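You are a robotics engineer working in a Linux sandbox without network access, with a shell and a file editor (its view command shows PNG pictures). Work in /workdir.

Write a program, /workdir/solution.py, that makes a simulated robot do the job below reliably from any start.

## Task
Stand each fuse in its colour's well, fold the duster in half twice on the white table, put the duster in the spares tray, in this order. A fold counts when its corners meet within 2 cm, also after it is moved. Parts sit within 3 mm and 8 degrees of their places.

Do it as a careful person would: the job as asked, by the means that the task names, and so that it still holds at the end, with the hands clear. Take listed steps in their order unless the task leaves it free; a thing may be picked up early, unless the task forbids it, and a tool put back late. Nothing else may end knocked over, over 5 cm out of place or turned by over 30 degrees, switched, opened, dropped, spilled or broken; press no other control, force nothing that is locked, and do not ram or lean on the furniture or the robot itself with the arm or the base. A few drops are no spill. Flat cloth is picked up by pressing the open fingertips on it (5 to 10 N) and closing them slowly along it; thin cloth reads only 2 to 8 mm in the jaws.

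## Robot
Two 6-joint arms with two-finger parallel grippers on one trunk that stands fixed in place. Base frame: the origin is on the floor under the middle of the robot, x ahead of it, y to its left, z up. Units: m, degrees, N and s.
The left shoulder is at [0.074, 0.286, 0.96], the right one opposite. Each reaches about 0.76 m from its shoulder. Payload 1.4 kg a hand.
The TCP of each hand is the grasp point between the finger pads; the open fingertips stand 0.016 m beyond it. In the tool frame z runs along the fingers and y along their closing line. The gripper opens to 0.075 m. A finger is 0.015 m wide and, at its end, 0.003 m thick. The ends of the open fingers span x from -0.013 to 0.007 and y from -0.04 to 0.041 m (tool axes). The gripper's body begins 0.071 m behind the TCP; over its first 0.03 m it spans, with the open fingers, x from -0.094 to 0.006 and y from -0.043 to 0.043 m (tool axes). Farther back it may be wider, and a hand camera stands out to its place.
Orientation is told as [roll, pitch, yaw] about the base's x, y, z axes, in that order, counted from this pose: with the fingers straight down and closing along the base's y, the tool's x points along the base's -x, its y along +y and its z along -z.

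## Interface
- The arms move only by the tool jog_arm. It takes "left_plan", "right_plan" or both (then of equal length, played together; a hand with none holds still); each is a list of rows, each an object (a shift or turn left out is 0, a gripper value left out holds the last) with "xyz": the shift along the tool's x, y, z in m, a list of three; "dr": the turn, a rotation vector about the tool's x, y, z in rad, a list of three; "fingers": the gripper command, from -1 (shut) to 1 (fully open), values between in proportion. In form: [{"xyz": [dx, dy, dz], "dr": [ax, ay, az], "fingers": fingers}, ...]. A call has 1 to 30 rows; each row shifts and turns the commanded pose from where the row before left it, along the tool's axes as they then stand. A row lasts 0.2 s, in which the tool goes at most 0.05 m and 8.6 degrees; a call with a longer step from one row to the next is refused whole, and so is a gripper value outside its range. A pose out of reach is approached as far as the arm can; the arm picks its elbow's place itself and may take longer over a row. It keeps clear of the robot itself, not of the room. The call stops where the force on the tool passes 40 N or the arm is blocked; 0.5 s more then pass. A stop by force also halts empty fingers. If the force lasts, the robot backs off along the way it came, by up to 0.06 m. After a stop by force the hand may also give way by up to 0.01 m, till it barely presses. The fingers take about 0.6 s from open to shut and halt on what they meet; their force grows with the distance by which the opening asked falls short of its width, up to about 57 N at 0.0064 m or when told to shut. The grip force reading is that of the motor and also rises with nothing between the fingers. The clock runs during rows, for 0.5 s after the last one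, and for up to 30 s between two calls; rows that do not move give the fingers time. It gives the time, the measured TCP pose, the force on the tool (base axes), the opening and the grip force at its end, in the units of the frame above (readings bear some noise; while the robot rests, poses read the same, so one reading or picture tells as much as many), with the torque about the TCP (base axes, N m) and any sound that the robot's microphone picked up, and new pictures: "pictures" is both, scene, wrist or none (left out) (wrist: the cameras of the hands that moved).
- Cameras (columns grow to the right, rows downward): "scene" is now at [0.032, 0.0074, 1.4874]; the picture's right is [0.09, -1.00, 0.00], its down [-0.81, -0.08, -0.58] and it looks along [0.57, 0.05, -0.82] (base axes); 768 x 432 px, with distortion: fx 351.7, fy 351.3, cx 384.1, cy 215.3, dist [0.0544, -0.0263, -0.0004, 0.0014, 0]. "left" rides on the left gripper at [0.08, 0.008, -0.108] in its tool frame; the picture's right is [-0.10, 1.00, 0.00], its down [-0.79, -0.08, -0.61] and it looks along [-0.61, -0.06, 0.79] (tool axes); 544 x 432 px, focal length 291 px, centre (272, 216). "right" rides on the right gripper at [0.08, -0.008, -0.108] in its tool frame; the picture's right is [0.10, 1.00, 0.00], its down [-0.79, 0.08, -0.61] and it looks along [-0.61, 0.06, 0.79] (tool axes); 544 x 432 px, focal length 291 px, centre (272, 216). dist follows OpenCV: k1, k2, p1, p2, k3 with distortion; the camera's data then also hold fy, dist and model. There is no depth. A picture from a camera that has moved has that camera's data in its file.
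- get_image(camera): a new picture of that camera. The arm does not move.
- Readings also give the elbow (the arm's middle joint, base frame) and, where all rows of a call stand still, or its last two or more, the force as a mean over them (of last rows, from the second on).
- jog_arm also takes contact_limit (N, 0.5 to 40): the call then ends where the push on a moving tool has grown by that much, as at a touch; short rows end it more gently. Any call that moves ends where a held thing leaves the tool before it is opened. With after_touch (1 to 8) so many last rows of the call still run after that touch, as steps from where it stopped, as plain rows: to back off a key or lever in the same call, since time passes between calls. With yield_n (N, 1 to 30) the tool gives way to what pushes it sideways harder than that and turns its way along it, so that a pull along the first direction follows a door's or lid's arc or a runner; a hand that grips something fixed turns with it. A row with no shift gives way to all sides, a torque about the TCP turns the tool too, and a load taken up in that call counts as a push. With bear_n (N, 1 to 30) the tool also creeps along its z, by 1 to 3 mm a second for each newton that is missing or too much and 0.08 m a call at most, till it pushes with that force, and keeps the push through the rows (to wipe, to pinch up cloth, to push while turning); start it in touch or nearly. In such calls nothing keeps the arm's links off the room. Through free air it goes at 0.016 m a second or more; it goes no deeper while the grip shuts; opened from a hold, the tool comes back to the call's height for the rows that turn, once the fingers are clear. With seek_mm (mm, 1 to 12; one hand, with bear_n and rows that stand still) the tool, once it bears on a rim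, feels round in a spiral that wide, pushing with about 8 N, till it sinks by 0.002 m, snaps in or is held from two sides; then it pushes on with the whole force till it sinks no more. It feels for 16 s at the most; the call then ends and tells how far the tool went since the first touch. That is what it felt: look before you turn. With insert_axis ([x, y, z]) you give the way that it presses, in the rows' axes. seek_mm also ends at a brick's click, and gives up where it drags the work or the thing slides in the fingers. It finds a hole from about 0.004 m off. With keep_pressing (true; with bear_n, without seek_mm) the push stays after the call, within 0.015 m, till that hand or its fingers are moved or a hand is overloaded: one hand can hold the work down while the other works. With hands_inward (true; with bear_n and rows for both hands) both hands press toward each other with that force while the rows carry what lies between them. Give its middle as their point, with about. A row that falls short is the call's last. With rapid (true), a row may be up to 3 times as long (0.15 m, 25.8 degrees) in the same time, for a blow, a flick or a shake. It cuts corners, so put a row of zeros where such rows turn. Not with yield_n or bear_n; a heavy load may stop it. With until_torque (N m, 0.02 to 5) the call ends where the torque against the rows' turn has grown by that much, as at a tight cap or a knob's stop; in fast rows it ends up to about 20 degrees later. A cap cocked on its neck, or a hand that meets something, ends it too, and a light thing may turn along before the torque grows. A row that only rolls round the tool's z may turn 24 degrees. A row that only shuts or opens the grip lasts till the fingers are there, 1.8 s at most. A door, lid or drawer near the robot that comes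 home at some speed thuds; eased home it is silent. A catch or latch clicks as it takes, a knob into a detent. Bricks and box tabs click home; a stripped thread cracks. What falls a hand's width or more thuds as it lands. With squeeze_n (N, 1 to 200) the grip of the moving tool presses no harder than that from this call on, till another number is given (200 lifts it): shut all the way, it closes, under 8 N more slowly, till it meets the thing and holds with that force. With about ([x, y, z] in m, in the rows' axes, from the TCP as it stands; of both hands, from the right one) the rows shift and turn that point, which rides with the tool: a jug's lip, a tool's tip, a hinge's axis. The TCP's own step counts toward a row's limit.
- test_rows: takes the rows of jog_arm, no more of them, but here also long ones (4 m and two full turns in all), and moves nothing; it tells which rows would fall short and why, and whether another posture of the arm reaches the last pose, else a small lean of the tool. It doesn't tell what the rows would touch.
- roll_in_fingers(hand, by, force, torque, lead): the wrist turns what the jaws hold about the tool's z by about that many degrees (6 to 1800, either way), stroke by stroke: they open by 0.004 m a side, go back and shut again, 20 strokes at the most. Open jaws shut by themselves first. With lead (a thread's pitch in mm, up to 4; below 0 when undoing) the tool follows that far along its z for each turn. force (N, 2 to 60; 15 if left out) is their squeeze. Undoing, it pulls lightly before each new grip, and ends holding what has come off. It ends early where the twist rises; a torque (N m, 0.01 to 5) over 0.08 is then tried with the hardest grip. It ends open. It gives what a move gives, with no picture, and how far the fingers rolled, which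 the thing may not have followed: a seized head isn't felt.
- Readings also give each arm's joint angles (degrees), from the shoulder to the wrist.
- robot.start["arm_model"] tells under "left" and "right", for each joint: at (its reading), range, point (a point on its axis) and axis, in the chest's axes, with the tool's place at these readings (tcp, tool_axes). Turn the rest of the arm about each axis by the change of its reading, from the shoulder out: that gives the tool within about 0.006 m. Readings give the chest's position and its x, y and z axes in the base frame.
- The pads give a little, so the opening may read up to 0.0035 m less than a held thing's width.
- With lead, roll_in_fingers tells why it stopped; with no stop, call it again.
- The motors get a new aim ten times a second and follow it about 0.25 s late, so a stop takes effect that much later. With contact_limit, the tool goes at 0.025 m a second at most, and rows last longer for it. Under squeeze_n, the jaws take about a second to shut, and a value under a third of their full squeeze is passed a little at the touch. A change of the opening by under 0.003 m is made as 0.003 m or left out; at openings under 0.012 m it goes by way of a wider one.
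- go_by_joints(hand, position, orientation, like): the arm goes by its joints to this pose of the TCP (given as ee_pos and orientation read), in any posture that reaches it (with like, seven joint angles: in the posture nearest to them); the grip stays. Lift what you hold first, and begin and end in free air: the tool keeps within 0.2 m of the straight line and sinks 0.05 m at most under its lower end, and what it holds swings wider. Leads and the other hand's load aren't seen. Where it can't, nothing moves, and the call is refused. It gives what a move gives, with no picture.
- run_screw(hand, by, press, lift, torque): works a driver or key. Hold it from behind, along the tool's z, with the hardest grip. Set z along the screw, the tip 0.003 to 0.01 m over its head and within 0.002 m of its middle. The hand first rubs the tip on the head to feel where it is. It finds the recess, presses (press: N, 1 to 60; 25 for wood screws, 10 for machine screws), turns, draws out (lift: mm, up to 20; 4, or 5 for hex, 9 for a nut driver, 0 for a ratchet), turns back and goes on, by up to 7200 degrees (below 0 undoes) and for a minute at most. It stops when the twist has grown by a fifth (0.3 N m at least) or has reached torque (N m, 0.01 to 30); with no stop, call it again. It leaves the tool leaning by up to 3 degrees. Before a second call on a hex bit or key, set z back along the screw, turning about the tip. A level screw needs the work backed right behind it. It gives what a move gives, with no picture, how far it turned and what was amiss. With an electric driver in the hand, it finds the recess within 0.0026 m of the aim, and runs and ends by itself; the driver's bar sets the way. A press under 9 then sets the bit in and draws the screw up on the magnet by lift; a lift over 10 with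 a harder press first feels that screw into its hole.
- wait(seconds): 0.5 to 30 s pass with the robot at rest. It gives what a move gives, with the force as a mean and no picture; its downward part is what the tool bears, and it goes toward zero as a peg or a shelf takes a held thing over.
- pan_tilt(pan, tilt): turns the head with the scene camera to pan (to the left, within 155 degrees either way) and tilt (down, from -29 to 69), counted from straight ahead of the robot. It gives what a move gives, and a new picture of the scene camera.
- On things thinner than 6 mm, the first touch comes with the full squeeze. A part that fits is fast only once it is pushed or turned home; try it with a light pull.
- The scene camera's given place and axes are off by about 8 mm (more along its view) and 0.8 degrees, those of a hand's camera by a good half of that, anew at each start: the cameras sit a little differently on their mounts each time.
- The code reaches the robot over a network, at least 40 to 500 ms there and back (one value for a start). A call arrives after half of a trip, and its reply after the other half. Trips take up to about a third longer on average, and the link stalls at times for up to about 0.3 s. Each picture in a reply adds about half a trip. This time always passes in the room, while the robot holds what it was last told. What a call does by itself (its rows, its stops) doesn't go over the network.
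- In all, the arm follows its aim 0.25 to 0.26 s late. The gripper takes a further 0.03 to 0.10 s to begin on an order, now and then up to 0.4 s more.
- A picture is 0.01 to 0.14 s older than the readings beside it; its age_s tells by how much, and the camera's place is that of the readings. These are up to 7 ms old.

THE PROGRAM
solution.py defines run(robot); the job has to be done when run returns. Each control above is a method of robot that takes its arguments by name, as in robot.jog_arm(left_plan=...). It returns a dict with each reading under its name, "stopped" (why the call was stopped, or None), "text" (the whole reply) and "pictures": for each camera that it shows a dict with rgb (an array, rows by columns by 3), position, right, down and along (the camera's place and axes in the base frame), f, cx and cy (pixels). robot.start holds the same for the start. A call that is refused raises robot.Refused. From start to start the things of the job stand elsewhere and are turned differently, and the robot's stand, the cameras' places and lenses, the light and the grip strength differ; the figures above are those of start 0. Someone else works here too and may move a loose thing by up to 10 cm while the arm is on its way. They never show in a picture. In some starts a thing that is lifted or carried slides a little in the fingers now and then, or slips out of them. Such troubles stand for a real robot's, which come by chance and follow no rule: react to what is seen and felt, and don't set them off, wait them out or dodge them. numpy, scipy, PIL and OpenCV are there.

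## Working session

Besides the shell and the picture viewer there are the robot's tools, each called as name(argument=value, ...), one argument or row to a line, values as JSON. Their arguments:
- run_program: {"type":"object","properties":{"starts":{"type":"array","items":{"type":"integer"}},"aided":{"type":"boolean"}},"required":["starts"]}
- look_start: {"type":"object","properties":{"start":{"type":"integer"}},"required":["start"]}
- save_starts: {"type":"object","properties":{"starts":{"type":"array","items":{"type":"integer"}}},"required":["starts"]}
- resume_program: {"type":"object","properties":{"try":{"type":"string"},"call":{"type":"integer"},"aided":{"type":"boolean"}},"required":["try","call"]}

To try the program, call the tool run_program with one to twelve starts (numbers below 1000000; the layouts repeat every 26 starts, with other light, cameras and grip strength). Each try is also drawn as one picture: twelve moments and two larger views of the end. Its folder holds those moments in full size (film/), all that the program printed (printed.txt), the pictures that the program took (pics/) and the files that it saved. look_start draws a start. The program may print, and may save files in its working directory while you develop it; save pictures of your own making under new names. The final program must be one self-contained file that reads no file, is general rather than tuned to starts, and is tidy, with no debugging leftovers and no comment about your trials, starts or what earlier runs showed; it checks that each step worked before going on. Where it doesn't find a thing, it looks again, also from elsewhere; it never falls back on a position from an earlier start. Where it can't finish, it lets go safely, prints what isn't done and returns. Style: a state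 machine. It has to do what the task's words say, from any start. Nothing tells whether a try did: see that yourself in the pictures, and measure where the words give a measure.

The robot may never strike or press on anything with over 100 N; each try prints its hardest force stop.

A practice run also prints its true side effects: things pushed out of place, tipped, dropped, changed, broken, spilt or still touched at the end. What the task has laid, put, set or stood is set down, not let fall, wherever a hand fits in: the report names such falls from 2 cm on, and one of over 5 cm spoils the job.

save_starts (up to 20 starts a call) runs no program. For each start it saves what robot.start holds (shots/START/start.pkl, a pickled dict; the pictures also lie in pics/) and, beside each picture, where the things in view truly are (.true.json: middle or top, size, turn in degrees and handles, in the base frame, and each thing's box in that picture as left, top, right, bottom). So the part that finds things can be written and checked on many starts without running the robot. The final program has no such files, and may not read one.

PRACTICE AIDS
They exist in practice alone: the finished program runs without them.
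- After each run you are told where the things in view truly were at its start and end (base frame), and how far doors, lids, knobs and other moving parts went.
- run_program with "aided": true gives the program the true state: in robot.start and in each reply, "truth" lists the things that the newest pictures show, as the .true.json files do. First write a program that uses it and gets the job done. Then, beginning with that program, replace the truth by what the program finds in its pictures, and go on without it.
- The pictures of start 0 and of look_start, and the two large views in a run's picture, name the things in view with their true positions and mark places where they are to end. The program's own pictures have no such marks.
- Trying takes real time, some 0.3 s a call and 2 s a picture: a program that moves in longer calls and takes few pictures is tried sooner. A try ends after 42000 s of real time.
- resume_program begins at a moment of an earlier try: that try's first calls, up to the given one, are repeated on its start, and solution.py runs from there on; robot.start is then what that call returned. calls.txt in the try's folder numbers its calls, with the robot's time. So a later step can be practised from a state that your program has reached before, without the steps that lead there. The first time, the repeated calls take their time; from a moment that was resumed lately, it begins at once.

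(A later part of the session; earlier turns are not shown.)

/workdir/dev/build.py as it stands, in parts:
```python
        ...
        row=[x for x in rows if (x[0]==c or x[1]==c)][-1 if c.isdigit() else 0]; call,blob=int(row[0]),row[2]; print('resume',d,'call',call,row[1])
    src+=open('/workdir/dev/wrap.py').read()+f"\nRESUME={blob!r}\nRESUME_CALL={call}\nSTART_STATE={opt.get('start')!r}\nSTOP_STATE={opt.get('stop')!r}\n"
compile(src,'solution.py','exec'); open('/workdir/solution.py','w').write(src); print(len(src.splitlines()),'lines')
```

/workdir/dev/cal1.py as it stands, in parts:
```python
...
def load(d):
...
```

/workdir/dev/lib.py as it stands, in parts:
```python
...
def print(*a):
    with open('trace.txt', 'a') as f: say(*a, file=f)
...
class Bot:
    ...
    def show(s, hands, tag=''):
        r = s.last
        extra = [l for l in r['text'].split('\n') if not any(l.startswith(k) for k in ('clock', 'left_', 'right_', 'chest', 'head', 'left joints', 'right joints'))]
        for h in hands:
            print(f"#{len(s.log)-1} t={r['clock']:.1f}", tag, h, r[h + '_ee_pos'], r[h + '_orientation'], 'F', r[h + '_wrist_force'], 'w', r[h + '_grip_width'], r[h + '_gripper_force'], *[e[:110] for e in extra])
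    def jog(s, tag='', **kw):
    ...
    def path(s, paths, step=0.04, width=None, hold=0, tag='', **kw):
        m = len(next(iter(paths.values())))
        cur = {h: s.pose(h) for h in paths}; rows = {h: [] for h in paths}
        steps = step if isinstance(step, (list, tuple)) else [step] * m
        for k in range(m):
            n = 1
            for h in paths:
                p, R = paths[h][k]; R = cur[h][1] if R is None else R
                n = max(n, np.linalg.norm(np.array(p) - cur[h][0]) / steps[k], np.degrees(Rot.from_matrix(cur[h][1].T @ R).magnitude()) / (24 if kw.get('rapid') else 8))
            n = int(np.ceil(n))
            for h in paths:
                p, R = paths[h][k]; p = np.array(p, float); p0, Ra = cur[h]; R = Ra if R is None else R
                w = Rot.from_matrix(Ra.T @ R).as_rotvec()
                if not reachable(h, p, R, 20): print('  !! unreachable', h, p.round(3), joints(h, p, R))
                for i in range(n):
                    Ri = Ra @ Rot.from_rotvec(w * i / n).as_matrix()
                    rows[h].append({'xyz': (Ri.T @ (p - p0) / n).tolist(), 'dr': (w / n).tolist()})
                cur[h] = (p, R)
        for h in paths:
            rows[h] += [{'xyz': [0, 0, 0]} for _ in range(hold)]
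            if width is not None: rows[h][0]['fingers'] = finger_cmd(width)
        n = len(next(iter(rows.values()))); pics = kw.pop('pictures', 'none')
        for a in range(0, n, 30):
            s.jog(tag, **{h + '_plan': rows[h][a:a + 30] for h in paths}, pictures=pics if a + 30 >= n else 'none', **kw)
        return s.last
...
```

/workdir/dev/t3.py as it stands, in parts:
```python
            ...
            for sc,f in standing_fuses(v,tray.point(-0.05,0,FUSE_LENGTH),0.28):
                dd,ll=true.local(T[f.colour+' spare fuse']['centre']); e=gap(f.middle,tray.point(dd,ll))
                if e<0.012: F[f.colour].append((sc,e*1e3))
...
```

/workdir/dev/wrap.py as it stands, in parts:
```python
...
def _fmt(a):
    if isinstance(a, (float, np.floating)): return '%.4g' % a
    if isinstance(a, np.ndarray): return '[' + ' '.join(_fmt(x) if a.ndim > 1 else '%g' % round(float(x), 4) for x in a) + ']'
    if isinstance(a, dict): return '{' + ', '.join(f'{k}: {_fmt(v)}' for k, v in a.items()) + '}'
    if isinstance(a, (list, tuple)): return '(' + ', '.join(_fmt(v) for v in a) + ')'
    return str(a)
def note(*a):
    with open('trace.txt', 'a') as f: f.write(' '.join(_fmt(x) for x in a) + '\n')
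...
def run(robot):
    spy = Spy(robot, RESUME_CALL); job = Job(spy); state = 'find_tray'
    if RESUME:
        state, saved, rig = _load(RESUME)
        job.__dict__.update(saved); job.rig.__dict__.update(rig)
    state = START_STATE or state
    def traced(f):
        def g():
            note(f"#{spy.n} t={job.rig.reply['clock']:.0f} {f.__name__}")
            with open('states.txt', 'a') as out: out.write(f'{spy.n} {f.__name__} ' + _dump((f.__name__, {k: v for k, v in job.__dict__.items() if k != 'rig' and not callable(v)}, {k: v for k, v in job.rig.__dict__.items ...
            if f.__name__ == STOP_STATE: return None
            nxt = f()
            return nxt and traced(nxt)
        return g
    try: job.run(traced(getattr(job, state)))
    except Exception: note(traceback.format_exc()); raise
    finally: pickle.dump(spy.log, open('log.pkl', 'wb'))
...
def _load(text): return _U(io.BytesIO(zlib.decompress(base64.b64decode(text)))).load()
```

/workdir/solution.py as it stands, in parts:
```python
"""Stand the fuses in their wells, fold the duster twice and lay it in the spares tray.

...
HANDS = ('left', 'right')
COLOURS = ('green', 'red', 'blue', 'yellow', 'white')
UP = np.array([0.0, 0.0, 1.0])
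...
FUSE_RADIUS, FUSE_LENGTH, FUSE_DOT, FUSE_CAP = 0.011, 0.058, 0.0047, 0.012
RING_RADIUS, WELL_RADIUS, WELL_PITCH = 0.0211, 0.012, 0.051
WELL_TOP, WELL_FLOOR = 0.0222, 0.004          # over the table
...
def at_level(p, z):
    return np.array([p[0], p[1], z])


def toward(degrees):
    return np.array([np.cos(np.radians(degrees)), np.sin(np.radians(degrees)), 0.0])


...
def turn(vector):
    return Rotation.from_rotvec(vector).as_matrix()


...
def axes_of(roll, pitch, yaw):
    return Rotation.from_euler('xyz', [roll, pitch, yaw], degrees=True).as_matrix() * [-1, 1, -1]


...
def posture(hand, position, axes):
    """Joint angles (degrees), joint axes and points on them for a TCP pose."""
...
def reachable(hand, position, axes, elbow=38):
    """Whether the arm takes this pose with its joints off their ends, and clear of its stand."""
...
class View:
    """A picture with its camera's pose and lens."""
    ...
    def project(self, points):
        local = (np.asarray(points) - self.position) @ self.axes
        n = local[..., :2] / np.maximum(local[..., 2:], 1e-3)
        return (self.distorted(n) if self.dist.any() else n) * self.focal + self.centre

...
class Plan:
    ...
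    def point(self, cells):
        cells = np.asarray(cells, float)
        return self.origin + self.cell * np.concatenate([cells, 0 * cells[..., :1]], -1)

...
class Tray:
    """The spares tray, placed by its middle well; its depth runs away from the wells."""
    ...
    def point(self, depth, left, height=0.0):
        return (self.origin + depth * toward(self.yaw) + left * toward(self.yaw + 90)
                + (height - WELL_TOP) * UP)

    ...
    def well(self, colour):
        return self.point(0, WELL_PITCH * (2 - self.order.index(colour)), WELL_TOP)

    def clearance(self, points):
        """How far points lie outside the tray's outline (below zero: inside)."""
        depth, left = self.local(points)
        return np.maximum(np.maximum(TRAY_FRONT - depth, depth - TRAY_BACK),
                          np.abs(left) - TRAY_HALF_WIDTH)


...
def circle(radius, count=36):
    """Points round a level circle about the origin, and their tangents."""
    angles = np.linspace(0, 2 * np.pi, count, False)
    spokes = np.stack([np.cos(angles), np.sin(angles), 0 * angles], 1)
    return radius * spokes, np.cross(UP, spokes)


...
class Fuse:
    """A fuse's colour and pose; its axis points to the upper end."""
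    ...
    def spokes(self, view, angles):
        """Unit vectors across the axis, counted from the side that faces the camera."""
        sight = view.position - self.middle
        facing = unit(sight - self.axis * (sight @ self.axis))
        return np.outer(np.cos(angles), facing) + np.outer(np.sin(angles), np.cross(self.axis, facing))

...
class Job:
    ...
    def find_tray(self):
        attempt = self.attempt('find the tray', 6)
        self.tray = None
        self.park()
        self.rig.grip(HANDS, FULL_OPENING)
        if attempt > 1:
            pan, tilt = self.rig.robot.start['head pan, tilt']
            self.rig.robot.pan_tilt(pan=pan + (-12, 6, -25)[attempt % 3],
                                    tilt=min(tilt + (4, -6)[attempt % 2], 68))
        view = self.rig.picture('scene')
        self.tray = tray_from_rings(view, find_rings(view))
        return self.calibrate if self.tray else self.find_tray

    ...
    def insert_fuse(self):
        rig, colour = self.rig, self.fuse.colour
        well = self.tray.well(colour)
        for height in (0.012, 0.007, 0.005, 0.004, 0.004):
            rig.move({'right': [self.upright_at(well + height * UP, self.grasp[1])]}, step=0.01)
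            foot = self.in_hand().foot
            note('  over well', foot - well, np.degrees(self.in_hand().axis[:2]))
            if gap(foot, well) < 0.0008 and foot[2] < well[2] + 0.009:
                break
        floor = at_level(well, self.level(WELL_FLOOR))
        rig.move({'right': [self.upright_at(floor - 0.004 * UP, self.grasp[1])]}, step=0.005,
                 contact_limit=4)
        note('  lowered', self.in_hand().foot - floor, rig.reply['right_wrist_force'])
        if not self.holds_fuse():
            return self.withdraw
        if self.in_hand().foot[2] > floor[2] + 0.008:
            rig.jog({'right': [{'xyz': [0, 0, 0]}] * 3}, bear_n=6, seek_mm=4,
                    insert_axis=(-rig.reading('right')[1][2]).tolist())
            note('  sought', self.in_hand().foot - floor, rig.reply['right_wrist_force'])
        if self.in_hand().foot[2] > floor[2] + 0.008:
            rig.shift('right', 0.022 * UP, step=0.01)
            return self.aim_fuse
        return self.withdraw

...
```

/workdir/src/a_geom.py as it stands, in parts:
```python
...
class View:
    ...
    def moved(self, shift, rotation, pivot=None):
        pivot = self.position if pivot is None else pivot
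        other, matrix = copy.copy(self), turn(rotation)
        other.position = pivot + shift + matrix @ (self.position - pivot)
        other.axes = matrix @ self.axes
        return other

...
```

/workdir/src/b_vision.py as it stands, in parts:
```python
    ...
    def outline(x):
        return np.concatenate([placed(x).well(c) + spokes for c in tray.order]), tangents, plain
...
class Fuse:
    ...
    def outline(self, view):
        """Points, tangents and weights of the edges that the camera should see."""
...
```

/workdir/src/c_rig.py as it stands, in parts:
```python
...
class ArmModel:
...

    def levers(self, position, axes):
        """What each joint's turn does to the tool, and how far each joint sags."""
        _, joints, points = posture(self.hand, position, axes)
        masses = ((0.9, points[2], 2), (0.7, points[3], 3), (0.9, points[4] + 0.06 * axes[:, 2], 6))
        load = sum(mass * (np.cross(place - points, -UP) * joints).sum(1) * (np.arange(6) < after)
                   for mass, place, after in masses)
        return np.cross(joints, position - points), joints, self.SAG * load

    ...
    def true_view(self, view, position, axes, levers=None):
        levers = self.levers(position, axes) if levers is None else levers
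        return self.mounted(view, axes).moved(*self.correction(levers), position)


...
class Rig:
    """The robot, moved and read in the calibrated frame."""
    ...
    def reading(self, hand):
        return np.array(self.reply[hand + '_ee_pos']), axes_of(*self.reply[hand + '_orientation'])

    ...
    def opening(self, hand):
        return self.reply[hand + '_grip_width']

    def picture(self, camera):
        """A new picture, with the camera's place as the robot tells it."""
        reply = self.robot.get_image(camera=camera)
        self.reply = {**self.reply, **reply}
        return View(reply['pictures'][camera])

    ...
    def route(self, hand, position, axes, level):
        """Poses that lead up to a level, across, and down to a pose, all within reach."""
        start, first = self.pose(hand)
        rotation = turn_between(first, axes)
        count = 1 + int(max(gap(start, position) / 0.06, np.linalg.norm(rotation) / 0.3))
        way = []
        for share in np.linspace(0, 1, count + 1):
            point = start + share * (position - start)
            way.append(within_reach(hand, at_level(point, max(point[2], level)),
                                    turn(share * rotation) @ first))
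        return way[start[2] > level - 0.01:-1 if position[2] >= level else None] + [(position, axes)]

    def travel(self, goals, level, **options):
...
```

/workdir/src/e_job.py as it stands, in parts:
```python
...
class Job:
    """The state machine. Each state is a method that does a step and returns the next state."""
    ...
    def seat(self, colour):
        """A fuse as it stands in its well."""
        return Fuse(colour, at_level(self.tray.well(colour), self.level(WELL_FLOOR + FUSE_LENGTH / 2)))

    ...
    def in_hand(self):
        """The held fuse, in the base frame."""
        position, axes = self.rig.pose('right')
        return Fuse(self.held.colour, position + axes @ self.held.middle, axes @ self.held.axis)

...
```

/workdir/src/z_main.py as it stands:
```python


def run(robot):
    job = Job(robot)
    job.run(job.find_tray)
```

```bash
cd /workdir && python - <<'E'
s=open('src/c_rig.py').read()
s=s.replace("""        return way[start[2] > level - 0.01:-1 if position[2] >= level else None] + [(position, axes)]
""","""        if start[2] > level - 0.01:
            way.pop(0)
        if position[2] >= level:
            way.pop()
        return way + [(position, axes)]
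""")
open('src/c_rig.py','w').write(s)
s=open('dev/wrap.py').read()
s=s.replace("except Exception: note(traceback.format_exc()); raise","except Exception as e: note(traceback.format_exc()); print('CRASH', repr(e)[:200])")
open('dev/wrap.py','w').write(s)
E
cat > dev/mock.py <<'E'
"""Kinematic mock with a crude renderer: smoke test of solution.py (fuse part)."""
import sys,os,json,pickle
os.makedirs('/tmp/mock',exist_ok=True); os.chdir('/tmp/mock'); os.system('rm -f *')
exec(open('/workdir/solution.py').read())
S=int(sys.argv[1]); st=pickle.load(open(f'/workdir/shots/{S}/start.pkl','rb'))
T={t['name']:t for c in ('left','right','scene') for t in json.load(open(f'/workdir/shots/{S}/pics/000_{c}.true.json'))['things']}
tt=T['spares tray']; yaw=tt['yaw']+90
TR=Tray(at_level((np.array(tt['top'])-0.158*toward(yaw)) if 'top' in tt else np.array(tt['centre'])-0.127*toward(yaw),0.7622),yaw,COLOURS)
RGB=dict(green=(60,170,80),red=(210,55,55),blue=(65,110,230),yellow=(235,200,40),white=(235,235,235))
class Mock:
    class Refused(Exception): pass
    def __init__(s):
        s.p={h:np.array(st[h+'_ee_pos']) for h in HANDS}; s.R={h:axes_of(*st[h+'_orientation']) for h in HANDS}; s.w={h:0.075 for h in HANDS}; s.t=0; s.held=None
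        s.cam={h:((np.array(st['pictures'][h]['position'])-s.p[h])@s.R[h], s.R[h].T@View(st['pictures'][h]).axes) for h in HANDS}
        s.F={c:Fuse(c,T[c+' spare fuse']['centre']) for c in COLOURS}; s.start=s.reply()
    def reply(s,**k):
        r={'clock':s.t,'stopped':None,'text':'','head pan, tilt':[0,55],**k}
        for h in HANDS: r.update({h+'_ee_pos':s.p[h].tolist(),h+'_orientation':Rotation.from_matrix(s.R[h]*[-1,1,-1]).as_euler('xyz',True).tolist(),h+'_grip_width':s.w[h],h+'_wrist_force':[0,0,0],h+'_gripper_force':40})
        return r
    def pan_tilt(s,**k): return s.reply()
    def wait(s,**k): return s.reply()
    def jog_arm(s,**k):
        for h in HANDS:
            rows=k.get(h+'_plan',[]); assert len(rows)<=30
            for row in rows:
                d,w=np.array(row.get('xyz',[0,0,0])),np.array(row.get('dr',[0,0,0])); assert np.linalg.norm(d)<=0.05 and np.linalg.norm(w)<0.15
                s.p[h]=s.p[h]+s.R[h]@d; s.R[h]=s.R[h]@turn(w); s.t+=0.2
                if not reachable(h,s.p[h],s.R[h],20): note('   unreachable',h,s.p[h],posture(h,s.p[h],s.R[h])[0].round())
                if 'fingers' in row:
                    s.w[h]=(row['fingers']+1)*0.0375
                    near=[f for f in s.F.values() if np.linalg.norm(f.top-s.p[h])<0.02]
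                    if h=='right':
                        if s.w[h]<0.022 and near: f=near[0]; s.w[h]=0.021; s.held=(f.colour,(f.middle-s.p[h])@s.R[h],f.axis@s.R[h])
                        elif s.held: s.F[s.held[0]]=Fuse(s.held[0],s.F[s.held[0]].middle+0.004*UP); s.held=None
                if h=='right' and s.held: s.F[s.held[0]]=Fuse(s.held[0],s.p[h]+s.R[h]@s.held[1],s.R[h]@s.held[2])
        return s.reply()
    def get_image(s,camera):
        pic=dict(st['pictures'][camera])
        if camera!='scene':
            A=s.R[camera]@s.cam[camera][1]; pic.update(position=s.p[camera]+s.R[camera]@s.cam[camera][0],right=A[:,0],down=A[:,1],along=A[:,2])
        v=View(pic); Z=3; im=np.full((v.rgb.shape[0]*Z,v.rgb.shape[1]*Z,3),185,np.uint8)
        def poly(P,c):
            if (((P-v.position)@v.axes)[:,2]>0.01).all(): cv2.fillConvexPoly(im,cv2.convexHull(np.int32((v.project(P)*Z+1)*16)),c,8,4)
        poly(np.array([TR.point(a,b,WELL_TOP) for a in (-.033,.287) for b in (-.128,.128)]),(65,65,72))
        for c in COLOURS: poly(TR.well(c)+circle(RING_RADIUS)[0],RGB[c]); poly(TR.well(c)+circle(WELL_RADIUS)[0],(20,20,20))
        for f in sorted(s.F.values(),key=lambda f:-np.linalg.norm(f.middle-v.position)):
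            sp=f.spokes(v,np.linspace(0,6.283,30)); low=max(-0.029,0.7622-f.middle[2]) if TR.clearance(f.middle)<0 else -0.029
            for a,b,c in ((-0.029,-0.017,(120,)*3),(-0.017,0.017,RGB[f.colour]),(0.017,0.029,(120,)*3),(0.029,0.029,(150,)*3)):
                if b>low: poly(np.concatenate([f.middle+z*f.axis+FUSE_RADIUS*sp for z in (max(a,low),b)]),c)
            poly(f.top+FUSE_DOT*sp,RGB[f.colour])
        if camera!='scene':
            for side in (-1,1): poly(s.p[camera]+np.array([[.0046,side*(s.w[camera]/2+.0023),.0158],[0.0046,side*s.w[camera]/2,-.05],[0.0046,side*(s.w[camera]/2+.03),-.05]])@s.R[camera].T,(35,35,35))
        pic['rgb']=cv2.resize(im,None,fx=1/Z,fy=1/Z,interpolation=cv2.INTER_AREA)
        return s.reply(pictures={camera:pic})
t=time.time(); run(Mock()); print('time',time.time()-t)
E
python dev/build.py && python dev/mock.py 13; grep -v pic /tmp/mock/trace.txt | head -50; python -c "import pyflakes" 
```

```text
1107 lines
Stopped: could not find all the fuses
Not done: stand the fuses in their wells; fold the duster twice; put the duster in the tray
time 17.60223078727722
#0 t=0 find_tray
#3 t=6 calibrate
calibrated 0.315 (5, 3, 4, 3, 5, 5, 5, 5, 4, 5) [0.4502 -0.3215 0.7636] 15.21
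#28 t=34 survey_fuses
seated? green 0 0.001971
seated? red 0 0.001912
seated? blue 0.05706 0.001355
seated? yellow 0.09739 0.001018
seated? white 0.1301 0.001669
survey set() {blue: [0.3838 -0.4225 0.7704], yellow: [0.2995 -0.124 0.7704], green: [0.3466 -0.3137 0.7704], red: [0.3797 -0.1169 0.7704], white: [0.3298 -0.2698 0.7704]}
#29 t=34 choose_fuse
#29 t=34 approach_fuse
fuse blue [0.3841 -0.4225 0.7704] moved 0.0002658
#31 t=36 grasp_fuse
grasped [-0.002 0 -0.008] 0.021
#34 t=37 carry_fuse
#36 t=39 aim_fuse
in hand 0.8934 [-0.0002 -0.0002 -0.0009] [0.0727 -0.3535 -0]
tray moved 0.0005009
#37 t=39 insert_fuse
  over well [0 0 0.012] [-0 0]
  over well [0 0 0.007] [-0 0]
  lowered [0 0 -0.004] (0, 0, 0)
#40 t=41 withdraw
#42 t=42 survey_fuses
seated? green 0 0.001922
seated? red 0 0.001881
seated? blue 0.5391 0.000618
seated? yellow 0.09672 0.0009698
seated? white 0.1298 0.001562
survey {'blue'} {yellow: [0.2995 -0.1241 0.7704], green: [0.3466 -0.3137 0.7704], red: [0.3797 -0.1169 0.7704], white: [0.3298 -0.2699 0.7704]}
#44 t=44 choose_fuse
#44 t=44 approach_fuse
fuse green [0.3478 -0.3136 0.7704] moved 0.00125
#46 t=46 grasp_fuse
grasped [-0.002 -0 -0.008] 0.021
#49 t=47 carry_fuse
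#51 t=49 aim_fuse
in hand 0.8961 [-0.0003 0.0002 -0.0009] [-0.2181 -0.4566 0]
tray moved 0.0008656
#52 t=49 insert_fuse
  over well [0 0 0.012] [-0.0001 -0]
  over well [0 0 0.007] [-0.0001 -0]
  lowered [0 0 -0.004] (0, 0, 0)
#55 t=51 withdraw
#57 t=52 survey_fuses
seated? green 0.639 0.0004851
seated? red 0.02214 0.001843
seated? blue 0.5407 0.00075
seated? yellow 0.09853 0.001123Traceback (most recent call last):
  File "<string>", line 1, in <module>
    import pyflakes
ModuleNotFoundError: No module named 'pyflakes'
```

run_program(
  starts=[0,1,4,13],
  aided=true,
)

```text
start 0: the program ran to its end; ended at 327 s after 163 calls; force stops 0; side effects: none; picture: runs/011_start0/film.png
truly, at the start (base frame, m): green spare fuse middle [0.397, -0.263, 0.769], turned -96.0 degrees; red spare fuse middle [0.496, -0.064, 0.769], turned -45.0 degrees; blue spare fuse middle [0.402, -0.377, 0.769], turned -85.0 degrees; yellow spare fuse middle [0.382, -0.162, 0.769], turned -106.0 degrees; white spare fuse middle [0.405, -0.336, 0.769], turned -78.0 degrees; duster middle [0.502, 0.25, 0.762], its own corners [[0.434, 0.33, 0.741], [0.428, 0.2, 0.768], [0.493, 0.147, 0.741], [0.597, 0.379, 0.741]], 29% lying open; white table top [0.581, 0.05, 0.74], turned -77.0 degrees; spares tray top [0.642, -0.243, 0.744], turned -77.0 degrees
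truly, at the end (base frame, m): green spare fuse middle [0.466, -0.178, 0.773], turned -96.0 degrees; red spare fuse middle [0.476, -0.228, 0.773], turned -5.0 degrees; blue spare fuse middle [0.488, -0.279, 0.773], turned -85.0 degrees; yellow spare fuse middle [0.5, -0.329, 0.773], turned -106.0 degrees; white spare fuse middle [0.511, -0.379, 0.773], turned -129.0 degrees; duster middle [0.502, 0.25, 0.762], its own corners [[0.434, 0.33, 0.741], [0.428, 0.2, 0.768], [0.493, 0.147, 0.741], [0.597, 0.379, 0.741]], 29% lying open; white table top [0.581, 0.05, 0.74], turned -77.0 degrees; spares tray top [0.642, -0.243, 0.744], turned -77.0 degrees; spares tray middle [0.612, -0.25, 0.755], turned -77.0 degrees
Not done: fold the duster twice; put the duster in the tray

start 1: the program ran to its end; ended at 399 s after 269 calls; force stops 0; side effects: none; picture: runs/011_start1/film.png
truly, at the start (base frame, m): green spare fuse middle [0.306, -0.33, 0.769], turned -76.0 degrees; red spare fuse middle [0.301, -0.127, 0.769], turned -52.0 degrees; blue spare fuse middle [0.342, -0.467, 0.769], turned -68.0 degrees; yellow spare fuse middle [0.304, -0.233, 0.769], turned -93.0 degrees; white spare fuse middle [0.323, -0.42, 0.769], turned -92.0 degrees; duster middle [0.469, 0.184, 0.762], its own corners [[0.407, 0.269, 0.741], [0.392, 0.139, 0.768], [0.453, 0.082, 0.741], [0.573, 0.306, 0.741]], 29% lying open; white table top [0.533, -0.021, 0.74], turned -81.0 degrees; spares tray top [0.574, -0.318, 0.744], turned -81.0 degrees; spares tray middle [0.544, -0.323, 0.755], turned -81.0 degrees
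truly, at the end (base frame, m): green spare fuse middle [0.402, -0.241, 0.773], turned -76.0 degrees; red spare fuse middle [0.41, -0.291, 0.773], turned -52.0 degrees; blue spare fuse middle [0.418, -0.342, 0.773], turned -25.0 degrees; yellow spare fuse middle [0.426, -0.393, 0.773], turned -92.0 degrees; white spare fuse middle [0.434, -0.443, 0.773], turned -91.0 degrees; duster middle [0.469, 0.184, 0.762], its own corners [[0.407, 0.269, 0.741], [0.392, 0.139, 0.768], [0.453, 0.082, 0.741], [0.573, 0.306, 0.741]], 29% lying open; white table top [0.533, -0.021, 0.74], turned -81.0 degrees; spares tray top [0.574, -0.318, 0.744], turned -81.0 degrees; spares tray middle [0.544, -0.323, 0.755], turned -81.0 degrees
Stopped: could not find all the fuses
Not done: stand the fuses in their wells; fold the duster twice; put the duster in the tray

start 4: the program ran to its end; ended at 424 s after 266 calls; force stops 0; side effects: none; picture: runs/011_start4/film.png
truly, at the start (base frame, m): green spare fuse middle [0.323, -0.283, 0.769], turned -110.0 degrees; red spare fuse middle [0.284, -0.19, 0.769], turned -66.0 degrees; blue spare fuse middle [0.373, -0.461, 0.769], turned -56.0 degrees; yellow spare fuse middle [0.292, -0.111, 0.769], turned -104.0 degrees; white spare fuse middle [0.33, -0.337, 0.769], turned -80.0 degrees; duster middle [0.428, 0.215, 0.762], its own corners [[0.36, 0.296, 0.741], [0.353, 0.166, 0.768], [0.418, 0.112, 0.741], [0.524, 0.343, 0.741]], 29% lying open; white table top [0.504, 0.014, 0.74], turned -78.0 degrees; spares tray top [0.563, -0.28, 0.744], turned -78.0 degrees; spares tray middle [0.532, -0.286, 0.755], turned -78.0 degrees
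truly, at the end (base frame, m): green spare fuse middle [0.387, -0.212, 0.773], turned -151.0 degrees; red spare fuse middle [0.397, -0.263, 0.773], turned -85.0 degrees; blue spare fuse middle [0.408, -0.313, 0.773], turned -57.0 degrees; yellow spare fuse middle [0.419, -0.363, 0.773], turned -105.0 degrees; white spare fuse middle [0.43, -0.413, 0.773], turned -80.0 degrees; duster middle [0.428, 0.215, 0.762], its own corners [[0.36, 0.296, 0.741], [0.353, 0.166, 0.768], [0.418, 0.112, 0.741], [0.524, 0.343, 0.741]], 29% lying open; white table top [0.504, 0.014, 0.74], turned -78.0 degrees; spares tray top [0.563, -0.28, 0.744], turned -78.0 degrees; spares tray middle [0.532, -0.286, 0.755], turned -78.0 degrees
Stopped: could not find all the fuses
Not done: stand the fuses in their wells; fold the duster twice; put the duster in the tray

start 13: the program ran to its end; ended at 415 s after 282 calls; force stops 0; side effects: none; picture: runs/011_start13/film.png
truly, at the start (base frame, m): green spare fuse middle [0.347, -0.313, 0.769], turned -78.0 degrees; red spare fuse middle [0.381, -0.116, 0.769], turned -55.0 degrees; blue spare fuse middle [0.384, -0.422, 0.769], turned -68.0 degrees; yellow spare fuse middle [0.3, -0.123, 0.769], turned -52.0 degrees; white spare fuse middle [0.33, -0.269, 0.769], turned -44.0 degrees; duster middle [0.439, 0.206, 0.762], its own corners [[0.367, 0.283, 0.741], [0.368, 0.153, 0.768], [0.435, 0.103, 0.741], [0.528, 0.339, 0.741]], 29% lying open; white table top [0.527, 0.011, 0.74], turned -75.0 degrees; spares tray top [0.603, -0.28, 0.744], turned -75.0 degrees; spares tray middle [0.573, -0.288, 0.755], turned -75.0 degrees
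truly, at the end (base frame, m): green spare fuse middle [0.423, -0.223, 0.773], turned -38.0 degrees; red spare fuse middle [0.437, -0.273, 0.773], turned -54.0 degrees; blue spare fuse middle [0.45, -0.322, 0.773], turned -68.0 degrees; yellow spare fuse middle [0.464, -0.372, 0.773], turned -51.0 degrees; white spare fuse middle [0.478, -0.421, 0.773], turned -44.0 degrees; duster middle [0.439, 0.206, 0.762], its own corners [[0.367, 0.283, 0.741], [0.368, 0.153, 0.768], [0.435, 0.103, 0.741], [0.528, 0.339, 0.741]], 29% lying open; white table top [0.527, 0.011, 0.74], turned -75.0 degrees; spares tray top [0.603, -0.28, 0.744], turned -75.0 degrees; spares tray middle [0.573, -0.288, 0.755], turned -75.0 degrees
Stopped: could not find all the fuses
Not done: stand the fuses in their wells; fold the duster twice; put the duster in the tray
```

```bash
cd /workdir
for s in 0 1 4 13; do echo == $s; grep -E "calibrated|lowered|sought|in hand|^fuse|!|tray moved" runs/011_start$s/trace.txt | cut -c1-150 | head -27; done; grep -v pic runs/011_start13/trace.txt | sed -n 11,32p; for s in 1 4 13; do grep seated runs/011_start$s/trace.txt | tail -30 | grep white|tr '\n' ' '; echo; done
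```

```text
== 0
calibrated 0.5951 (5, 3, 4, 3, 4, 5, 5, 5, 4, 5) [0.476 -0.2789 0.7554] 11.4
fuse yellow [0.369 -0.164 0.7622] moved 0.003699
in hand 0.7421 [0.0008 0.0003 -0.001] [0.5229 -0.3825 0.0022]
tray moved 0.0009886
  lowered [0.0008 0.0007 0.0016] (0.6, -1.1, 0.3)
fuse green [0.3825 -0.2625 0.7622] moved 0.002742
in hand 0.6535 [0 0.0006 0.0004] [0.2231 0.1016 0.0009]
tray moved 0.001517
  #63 ! stopped in row 6 (right hand): the force on the tool changed by as much as was asked; the commanded pose now lies on the row's line, as far al
  lowered [-0 0.0007 0.0102] (0.5, -0.3, -0.9)
  #64 ! the right tool went since the first touch: [0.0001, -0.0004, 0.0]
  sought [0.0009 0.0011 -0.0027] (-1.8, -0.6, 5.8)
fuse white [0.3891 -0.3357 0.7622] moved 0.003833
in hand 0.6202 [-0.0023 0.0009 0.0042] [-0.372 1.4236 -0.0009]
tray moved 0.001632
  lowered [0.0079 -0.002 0.0118] (0.1, 1, 0.4)
  #83 ! the right tool went since the first touch: [0.0001, -0.0004, 0.0]
  sought [0.0085 -0.0026 0.011] (0, 0.4, 3.9)
in hand 0.5531 [0.0114 0 -0.0067] [0.0888 7.0091 -0.0475]
tray moved 0.00104
  #89 ! stopped in row 6 (right hand): the force on the tool changed by as much as was asked; the commanded pose now lies on the row's line, as far al
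  lowered [0.0081 -0.0008 0.0178] (0.7, -0.6, 1.5)
  #90 ! the right tool went since the first touch: [0.0, -0.0004, 0.0]
  sought [0.008 -0.0015 0.0168] (-0.5, -0.7, 6.8)
in hand 0.645 [-0.0091 -0.0005 0.0022] [0.5346 -8.9817 -0.0338]
tray moved 0.0007277
  #96 ! stopped in row 6 (right hand): the force on the tool changed by as much as was asked; the commanded pose now lies on the row's line, as far al
== 1
calibrated 0.5314 (5, 4, 3, 4, 5, 5, 5, 5, 4, 5) [0.4141 -0.3455 0.7672] 6.38
fuse yellow [0.3029 -0.2348 0.774] moved 0.002071
in hand 0.7509 [-0.0019 -0.0004 0.0003] [0.7611 -0.7955 -0.0035]
tray moved 0.002224
  lowered [0.0018 -0.0003 -0.0013] (0.8, 1, 0.5)
fuse green [0.3036 -0.3316 0.774] moved 0.001982
in hand 0.6405 [-0.0017 0.0002 0.0012] [0.0954 -0.7641 -0.0001]
tray moved 0.001066
  lowered [0.0013 0.0004 -0.0015] (-0.2, 0.8, 2.3)
fuse blue [0.3395 -0.4674 0.774] moved 0.006109
in hand 0.6844 [-0.0013 -0.0004 0.0015] [0.607 -1.0076 -0.0034]
tray moved 0.001389
  #78 ! stopped in row 5 (right hand): the force on the tool changed by as much as was asked; the commanded pose now lies on the row's line, as far al
  lowered [0.0059 -0.0008 0.0158] (-1, 0.6, 1)
  #79 ! the right tool went since the first touch: [-0.0003, -0.0008, 0.0001]
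  sought [0.0067 -0.0016 0.0153] (-0.3, 1.9, 4)
in hand 0.6422 [-0 0.0001 0.0003] [-0.1876 0.0021 -0.0022]
tray moved 0.00145
  lowered [0.0023 0.0003 0.0065] (0.1, -0.3, 0.6)
fuse white [0.319 -0.4211 0.774] moved 0.003606
in hand 0.5988 [-0.002 -0.0005 0.0009] [0.7969 -0.6474 -0.0015]
tray moved 0.00373
  #101 ! stopped in row 7 (right hand): the force on the tool changed by as much as was asked; the commanded pose now lies on the row's line, as far a
  lowered [0.0019 -0.0002 -0.001] (1.2, 0.5, -0.4)
fuse red [0.3029 -0.1307 0.774] moved 0.001025
in hand 0.7212 [-0.0017 0.0004 0.0002] [-0.3032 -0.8762 -0.0015]
tray moved 0.001618
== 4
calibrated 0.6264 (5, 4, 4, 4, 5, 5, 5, 5, 4, 5) [0.4039 -0.3136 0.7613] 10.14
fuse blue [0.367 -0.4594 0.7681] moved 0.003747
in hand 0.6846 [-0.0009 0.0002 -0.001] [0.3541 -2.8404 -0.0002]
tray moved 0.0006579
  #41 ! stopped in row 5 (right hand): the force on the tool changed by as much as was asked; the commanded pose now lies on the row's line, as far al
  lowered [-0.001 0 0.0133] (-0.2, 0, -0.2)
  #42 ! the right tool went since the first touch: [0.0002, 0.0005, 0.0001]
  sought [0.0003 0 0.0004] (-1.3, 0.1, 5.2)
fuse green [0.3169 -0.2849 0.7681] moved 0.003503
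in hand 0.695 [-0.0015 0.0006 0.0003] [-0.1645 -1.4104 -0.0001]
tray moved 0.002916
  lowered [0.0014 -0.0005 0.0003] (-1.1, -0.5, -0.6)
fuse white [0.3237 -0.3366 0.7681] moved 0.0004128
in hand 0.6718 [-0.0017 0.0001 -0.0013] [0.239 -2.7928 -0]
tray moved 0.001707
  #79 ! stopped in row 6 (right hand): the force on the tool changed by as much as was asked; the commanded pose now lies on the row's line, as far al
  lowered [0.0004 0.0018 0.0161] (-0.2, 0.8, -0.3)
  #80 ! the right tool went since the first touch: [0.0, 0.0002, 0.0]
  sought [0.0015 0.0007 -0.0003] (-0.9, 1, 5.4)
fuse red [0.2791 -0.1908 0.7681] moved 0.0004459
in hand 0.7077 [-0.002 0.0003 0.001] [0.2682 -1.265 0.0008]
tray moved 0.002337
  lowered [0.0011 0.0012 -0.0011] (-0.1, 0.1, -0.2)
fuse yellow [0.2884 -0.1121 0.7681] moved 0.002511
in hand 0.717 [-0.0013 0.0003 -0.0001] [0.1725 -0.923 0.0012]
tray moved 0.002179
  lowered [-0.0001 -0.001 -0.0006] (-0.2, -0.8, -0.5)
== 13
calibrated 0.7411 (5, 3, 4, 2, 5, 5, 5, 5, 4, 5) [0.4517 -0.3186 0.7616] 14.89
fuse blue [0.3854 -0.4175 0.7684] moved 0.00128
in hand 0.6851 [-0.0012 0.0004 0.0009] [-0.0086 -2.0147 -0]
tray moved 0.001031
  lowered [0.0017 -0.0005 -0.0005] (0.7, 1, -0.4)
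fuse green [0.3469 -0.3092 0.7684] moved 0.002291
in hand 0.669 [-0.0019 0.0006 0.0005] [-0.0558 -1.3929 0]
tray moved 0.00133
  lowered [0 -0.0002 -0.0012] (0.3, 0.2, 0.7)
fuse white [0.3296 -0.2672 0.7684] moved 0.003348
in hand 0.6581 [-0.0019 0.0002 0.0011] [0.1415 -1.5125 -0.0003]
tray moved 0.001861
  #82 ! stopped in row 5 (right hand): the force on the tool changed by as much as was asked; the commanded pose now lies on the row's line, as far al
  lowered [0.0011 0.0014 0.0139] (1.6, -0.6, -0.5)
  #83 ! the right tool went since the first touch: [0.0, 0.0, 0.0]
  sought [0.0024 0.0006 -0.0031] (-0.4, 0.5, 5.8)
fuse red [0.3799 -0.1142 0.7684] moved 0.0008946
in hand 0.6975 [-0.0017 0.0005 0.0004] [-0.1689 -2.4998 -0.0008]
tray moved 0.000977
  lowered [0.0012 -0.0001 -0.0006] (0.4, -0.7, 0)
fuse yellow [0.2989 -0.1225 0.7684] moved 0.0006705
in hand 0.7301 [-0.002 0.0004 0.0002] [0.0606 -1.3706 0.0002]
tray moved 0.001392
  #140 ! stopped in row 5 (right hand): the force on the tool changed by as much as was asked; the commanded pose now lies on the row's line, as far a
  lowered [0.0082 -0.0014 0.0161] (0.3, -0.4, -1.2)
  #141 ! the right tool went since the first touch: [-0.0002, 0.0, -0.0001]
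  sought [0.0089 -0.0015 0.0154] (-1.2, -0.4, 6)
#29 t=41 choose_fuse
#29 t=41 approach_fuse
fuse blue [0.3854 -0.4175 0.7684] moved 0.00128
#32 t=46 grasp_fuse
grasped [-0.0034 -0.0006 -0.0089] 0.0208
#35 t=50 carry_fuse
#37 t=53 aim_fuse
in hand 0.6851 [-0.0012 0.0004 0.0009] [-0.0086 -2.0147 -0]
tray moved 0.001031
#38 t=53 insert_fuse
  over well [0.0002 0.0016 0.011] [-0.0282 -0.2093]
  over well [0.0005 0.0012 0.0095] [-0.0287 -0.2101]
  over well [0.0014 0.0011 0.0055] [-0.1246 -0.234]
  over well [-0.0012 -0.0007 0.0033] [0.2537 0.2685]
  over well [-0.0005 -0.0002 0.0023] [0.1618 0.2522]
  lowered [0.0017 -0.0005 -0.0005] (0.7, 1, -0.4)
#44 t=60 withdraw
#46 t=62 survey_fuses
seated? green 0.1058 0.003118
seated? red 0.2225 0.002684
seated? blue 0.5513 0.001361
seated? yellow 0.1853 0.0008875
seated? white 0.3252 0.001442 seated? white 0 0.0006425 seated? white 0.1222 0.001418 seated? white 0 0 seated? white 0.3064 0.001275 seated? white 0.3445 0.0003623 
seated? white 0.02143 0.002888 seated? white 0.0255 0.00297 seated? white 0.09568 0.0002571 seated? white 0 0 seated? white 0.1826 0.0008032 seated? white 0.3716 0.000729 
seated? white 0.02424 0.001829 seated? white 0 0.001662 seated? white 0.1274 0.001426 seated? white 0 0 seated? white 0.1502 0.0008529 seated? white 0.3595 0.0003812 
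```

```bash
cd /workdir && grep -v pic runs/011_start0/trace.txt | awk '/fuse white/,/withdraw/' | cut -c1-110 | head -42; grep -v pic runs/011_start1/trace.txt | awk '/fuse blue/,/withdraw/' | cut -c1-110 | head -26; python - <<'E'
import pickle,numpy as np
np.set_printoptions(precision=1,suppress=True,linewidth=200)
L=pickle.load(open('runs/011_start1/log.pkl','rb'))
for n in range(70,80):
    name,kw,r=L[n]
    if name=='jog_arm':
        rows=kw['right_plan']; print(n,len(rows),1e3*np.sum([x.get('xyz',[0,0,0]) for x in rows],0),np.degrees(np.sum([x.get('dr',[0,0,0]) for x in rows],0)),1e3*np.array(r['right_ee_pos']),r['right_orientation'],r['right_joint angles'],r['right_wrist_force'])
E
```

```text
fuse white [0.3891 -0.3357 0.7622] moved 0.003833
#71 t=117 grasp_fuse
grasped [-0.0018 0.0005 -0.0085] 0.0213
#74 t=122 carry_fuse
#76 t=125 aim_fuse
in hand 0.6202 [-0.0023 0.0009 0.0042] [-0.372 1.4236 -0.0009]
tray moved 0.001632
#77 t=125 insert_fuse
  over well [-0.0023 0.0009 0.0063] [0.9813 -0.0307]
  over well [-0.0012 0.0001 0.0041] [0.5704 -0.0488]
  over well [-0.0018 0.0002 0.0032] [0.4447 0.0202]
  over well [0.0002 -0.0006 0.0037] [-0.3138 0.1033]
  lowered [0.0079 -0.002 0.0118] (0.1, 1, 0.4)
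  #83 ! the right tool went since the first touch: [0.0001, -0.0004, 0.0]
  sought [0.0085 -0.0026 0.011] (0, 0.4, 3.9)
#84 t=150 aim_fuse
in hand 0.5531 [0.0114 0 -0.0067] [0.0888 7.0091 -0.0475]
tray moved 0.00104
#85 t=150 insert_fuse
  over well [-0.0015 -0.004 0.0087] [1.128 0.8072]
  over well [-0.002 -0.0005 0.0064] [0.2696 0.14]
  over well [0.0007 0.0001 0.0062] [-0.3408 -0.2549]
  #89 ! stopped in row 6 (right hand): the force on the tool changed by as much as was asked; the commanded po
  lowered [0.0081 -0.0008 0.0178] (0.7, -0.6, 1.5)
  #90 ! the right tool went since the first touch: [0.0, -0.0004, 0.0]
  sought [0.008 -0.0015 0.0168] (-0.5, -0.7, 6.8)
#91 t=174 aim_fuse
in hand 0.645 [-0.0091 -0.0005 0.0022] [0.5346 -8.9817 -0.0338]
tray moved 0.0007277
#92 t=174 insert_fuse
  over well [0.0036 -0.0046 0.0177] [-1.4957 0.2014]
  over well [0.0022 0.0001 0.0107] [-0.1661 -0.0144]
  over well [-0.0001 0.0002 0.0052] [0.0485 -0.0529]
  #96 ! stopped in row 6 (right hand): the force on the tool changed by as much as was asked; the commanded po
  lowered [-0.002 0.0005 0.0162] (2.8, 0.5, 5)
  #97 ! the right tool went since the first touch: [-0.0002, -0.0007, 0.0001]
  sought [-0.0022 -0.003 0.0153] (1.7, 0.9, 7)
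#98 t=197 aim_fuse
in hand 0.6176 [0.0002 -0.0004 -0.0005] [0.2742 -0.0061 0.0034]
tray moved 0.001175
#99 t=197 insert_fuse
  over well [0.0043 -0.0019 0.0169] [-0.6542 0.3306]
fuse blue [0.3395 -0.4674 0.774] moved 0.006109
#67 t=97 grasp_fuse
grasped [-0.0004 -0.001 -0.0079] 0.0212
#70 t=102 carry_fuse
#72 t=106 aim_fuse
in hand 0.6844 [-0.0013 -0.0004 0.0015] [0.607 -1.0076 -0.0034]
tray moved 0.001389
#73 t=106 insert_fuse
  over well [-0.0022 0.0009 0.0115] [0.067 0.2163]
  over well [-0.0043 -0.0009 0.0048] [0.8026 0.0382]
  over well [-0.0007 -0.0014 0.0041] [0.0964 0.0219]
  over well [0.0003 0.0001 0.004] [-0.015 0.1022]
  #78 ! stopped in row 5 (right hand): the force on the tool changed by as much as was asked; the commanded po
  lowered [0.0059 -0.0008 0.0158] (-1, 0.6, 1)
  #79 ! the right tool went since the first touch: [-0.0003, -0.0008, 0.0001]
  sought [0.0067 -0.0016 0.0153] (-0.3, 1.9, 4)
#80 t=132 aim_fuse
in hand 0.6422 [-0 0.0001 0.0003] [-0.1876 0.0021 -0.0022]
tray moved 0.00145
#81 t=132 insert_fuse
  over well [-0.0005 -0.0013 0.0084] [0.4054 0.0819]
  over well [0.0026 -0.0011 0.0105] [-0.3112 0.1584]
  over well [-0.0002 -0.0002 0.0081] [0.0002 0.1092]
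  lowered [0.0023 0.0003 0.0065] (0.1, -0.3, 0.6)
#85 t=137 withdraw
70 2 [0. 0. 0.] [0. 0. 0.] [ 341.7 -464.4  794.2] [-1.8, 0.4, -29.2] [-29.3, 33.6, 0.0, 105.4, 41.4, 91.8, -0.1] [-0.5, 0.4, 1.6]
71 5 [  0.1  -3.7 -82.6] [ 0.1 -0.  -0.2] [ 340.6 -463.5  862.5] [-1.9, 1.9, -29.2] [-29.3, 27.5, 0.0, 97.8, 56.5, 91.9, 0.0] [0.0, -0.3, -1.8]
72 8 [-46.3 132.8  20.4] [  0.5  -2.4 -40.1] [ 418.4 -341.   851.7] [-2.0, -0.6, 10.5] [-4.0, 32.7, 0.0, 92.0, 54.2, 91.8, -14.5] [-0.4, 0.0, -0.5]
74 3 [ 2.9 -1.  21. ] [-0.9  2.4 -0.6] [ 413.6 -342.1  830.3] [-1.3, 1.9, 11.3] [-4.1, 35.9, 0.0, 92.5, 53.1, 91.8, -15.4] [0.5, -0.8, -0.4]
75 1 [-2.1 -1.3  4.5] [-0.2 -0.1  0.3] [ 412.2 -344.1  823.5] [-1.0, 2.6, 11.0] [-4.5, 37.0, 0.0, 92.4, 52.8, 91.7, -15.5] [0.4, 0.3, -0.2]
76 1 [-3.7  0.3 -0.4] [ 0.1 -0.8 -0. ] [ 415.1 -344.5  822.8] [-1.1, 1.9, 11.1] [-4.5, 37.0, 0.0, 92.4, 52.1, 91.6, -15.6] [1.2, 0.5, -0.8]
77 1 [-0.9  1.2  0. ] [-0.  -0.1  0.1] [ 416.  -342.9  822.7] [-1.2, 1.8, 11.3] [-4.2, 37.0, 0.0, 92.4, 51.9, 91.6, -15.6] [-0.7, -0.3, -0.4]
78 6 [-0.4  0.4 26.4] [-0.1  0.   0.3] [ 420.8 -343.6  816.2] [-1.5, 0.9, 11.3] [-4.3, 37.8, 0.0, 92.5, 50.1, 91.7, -15.6] [-1.0, 0.6, 1.0]
79 3 [0. 0. 0.] [0. 0. 0.] [ 421.1 -345.   815.6] [-0.9, 0.2, 10.6] [-4.8, 37.5, 0.0, 93.0, 49.5, 91.0, -15.4] [-0.3, 1.9, 4.0]
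```

```bash
cd /workdir && cat > dev/off.py <<'E'
"""offline helpers: load(run) -> states, log; view(n,cam)"""
import glob,sys,pickle
_src=''.join(open(f).read() for f in sorted(glob.glob('/workdir/src/[a-y]_*.py')))+open('/workdir/dev/wrap.py').read()
exec(_src)
def note(*a): print(*[_fmt(x) for x in a])
class Run:
    def __init__(s,name):
        s.d=glob.glob(f'/workdir/runs/{name}*')[0] if not glob.glob(f'/workdir/runs/{name}') else f'/workdir/runs/{name}'
        s.L=pickle.load(open(s.d+'/log.pkl','rb')); s.S=[(int(a),b,c) for a,b,c in (l.split() for l in open(s.d+'/states.txt'))]
    def job(s,n):
        row=[x for x in s.S if x[0]<=n][-1]; _,saved,rig=_load(row[2]); j=Job.__new__(Job); j.__dict__.update(saved); j.rig=Rig.__new__(Rig); j.rig.__dict__.update(rig)
        j.rig.reply={}
        for k in sorted(s.L):
            if k<=n: j.rig.reply.update(s.L[k][2])
        return j
    def view(s,n,j=None):
        j=j or s.job(n); (c,p),=s.L[n][2]['pictures'].items(); v=View(dict(p,rgb=cv2.imread(f'{s.d}/p{n:03d}{c[0]}.png')[:,:,::-1].copy()))
        return v.moved(j.rig.head_errors[:3],j.rig.head_errors[3:]) if c=='scene' else j.rig.models[c].true_view(v,*j.rig.reading(c))
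    def at(s,state): return [a for a,b,c in s.S if b==state]
    def truth(s,n,name):
        return next((t for k in sorted(s.L,reverse=True) if k<=n for t in s.L[k][2].get('truth') or [] if t['name']==name),None)
def crop(v,centre,half,zoom,points=(),colour=(255,0,255)):
    x,y=np.round(v.project(centre)).astype(int); pad=np.pad(v.rgb,((300,300),(300,300),(0,0)))
    im=cv2.resize(pad[y-half+300:y+half+300,x-half+300:x+half+300,::-1],None,fx=zoom,fy=zoom,interpolation=cv2.INTER_CUBIC)
    for p in (v.project(np.array(points)) if len(points) else []): cv2.circle(im,tuple(np.int32(((p-[x-half,y-half]+0.5)*zoom-0.5)*16)),20,colour,-1,16,4)
    return im
def sheet(ims,cols,name='/tmp/a.png'):
    H=max(i.shape[0] for i in ims); W=max(i.shape[1] for i in ims); ims=[np.pad(i,((0,H-i.shape[0]),(0,W-i.shape[1]),(0,0))) for i in ims]
    ims+= [0*ims[0]]*(-len(ims)%cols); cv2.imwrite(name,np.vstack([np.hstack(ims[i:i+cols]) for i in range(0,len(ims),cols)]))
E
cat > dev/t4.py <<'E'
exec(open('/workdir/dev/off.py').read())
ims=[]
for name,k in (('011_start13',0),('011_start13',2),('011_start1',0)):
    r=Run(name); n=r.at('aim_fuse')[k]; j=r.job(n); v=r.view(n+1,j); f=j.in_hand()
    ims.append(crop(v,f.middle,70,4,f.outline(v)[0]))
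for name in ('011_start13','011_start1','011_start4'):
    r=Run(name); n=r.at('search_fuses')[0]; j=r.job(n); v=r.view(n,j)
    ims.append(crop(v,j.tray.well('yellow'),40,7,j.seat('red').outline(v)[0]))
sheet(ims,3)
E
python dev/t4.py
```

```text
(no output)
```

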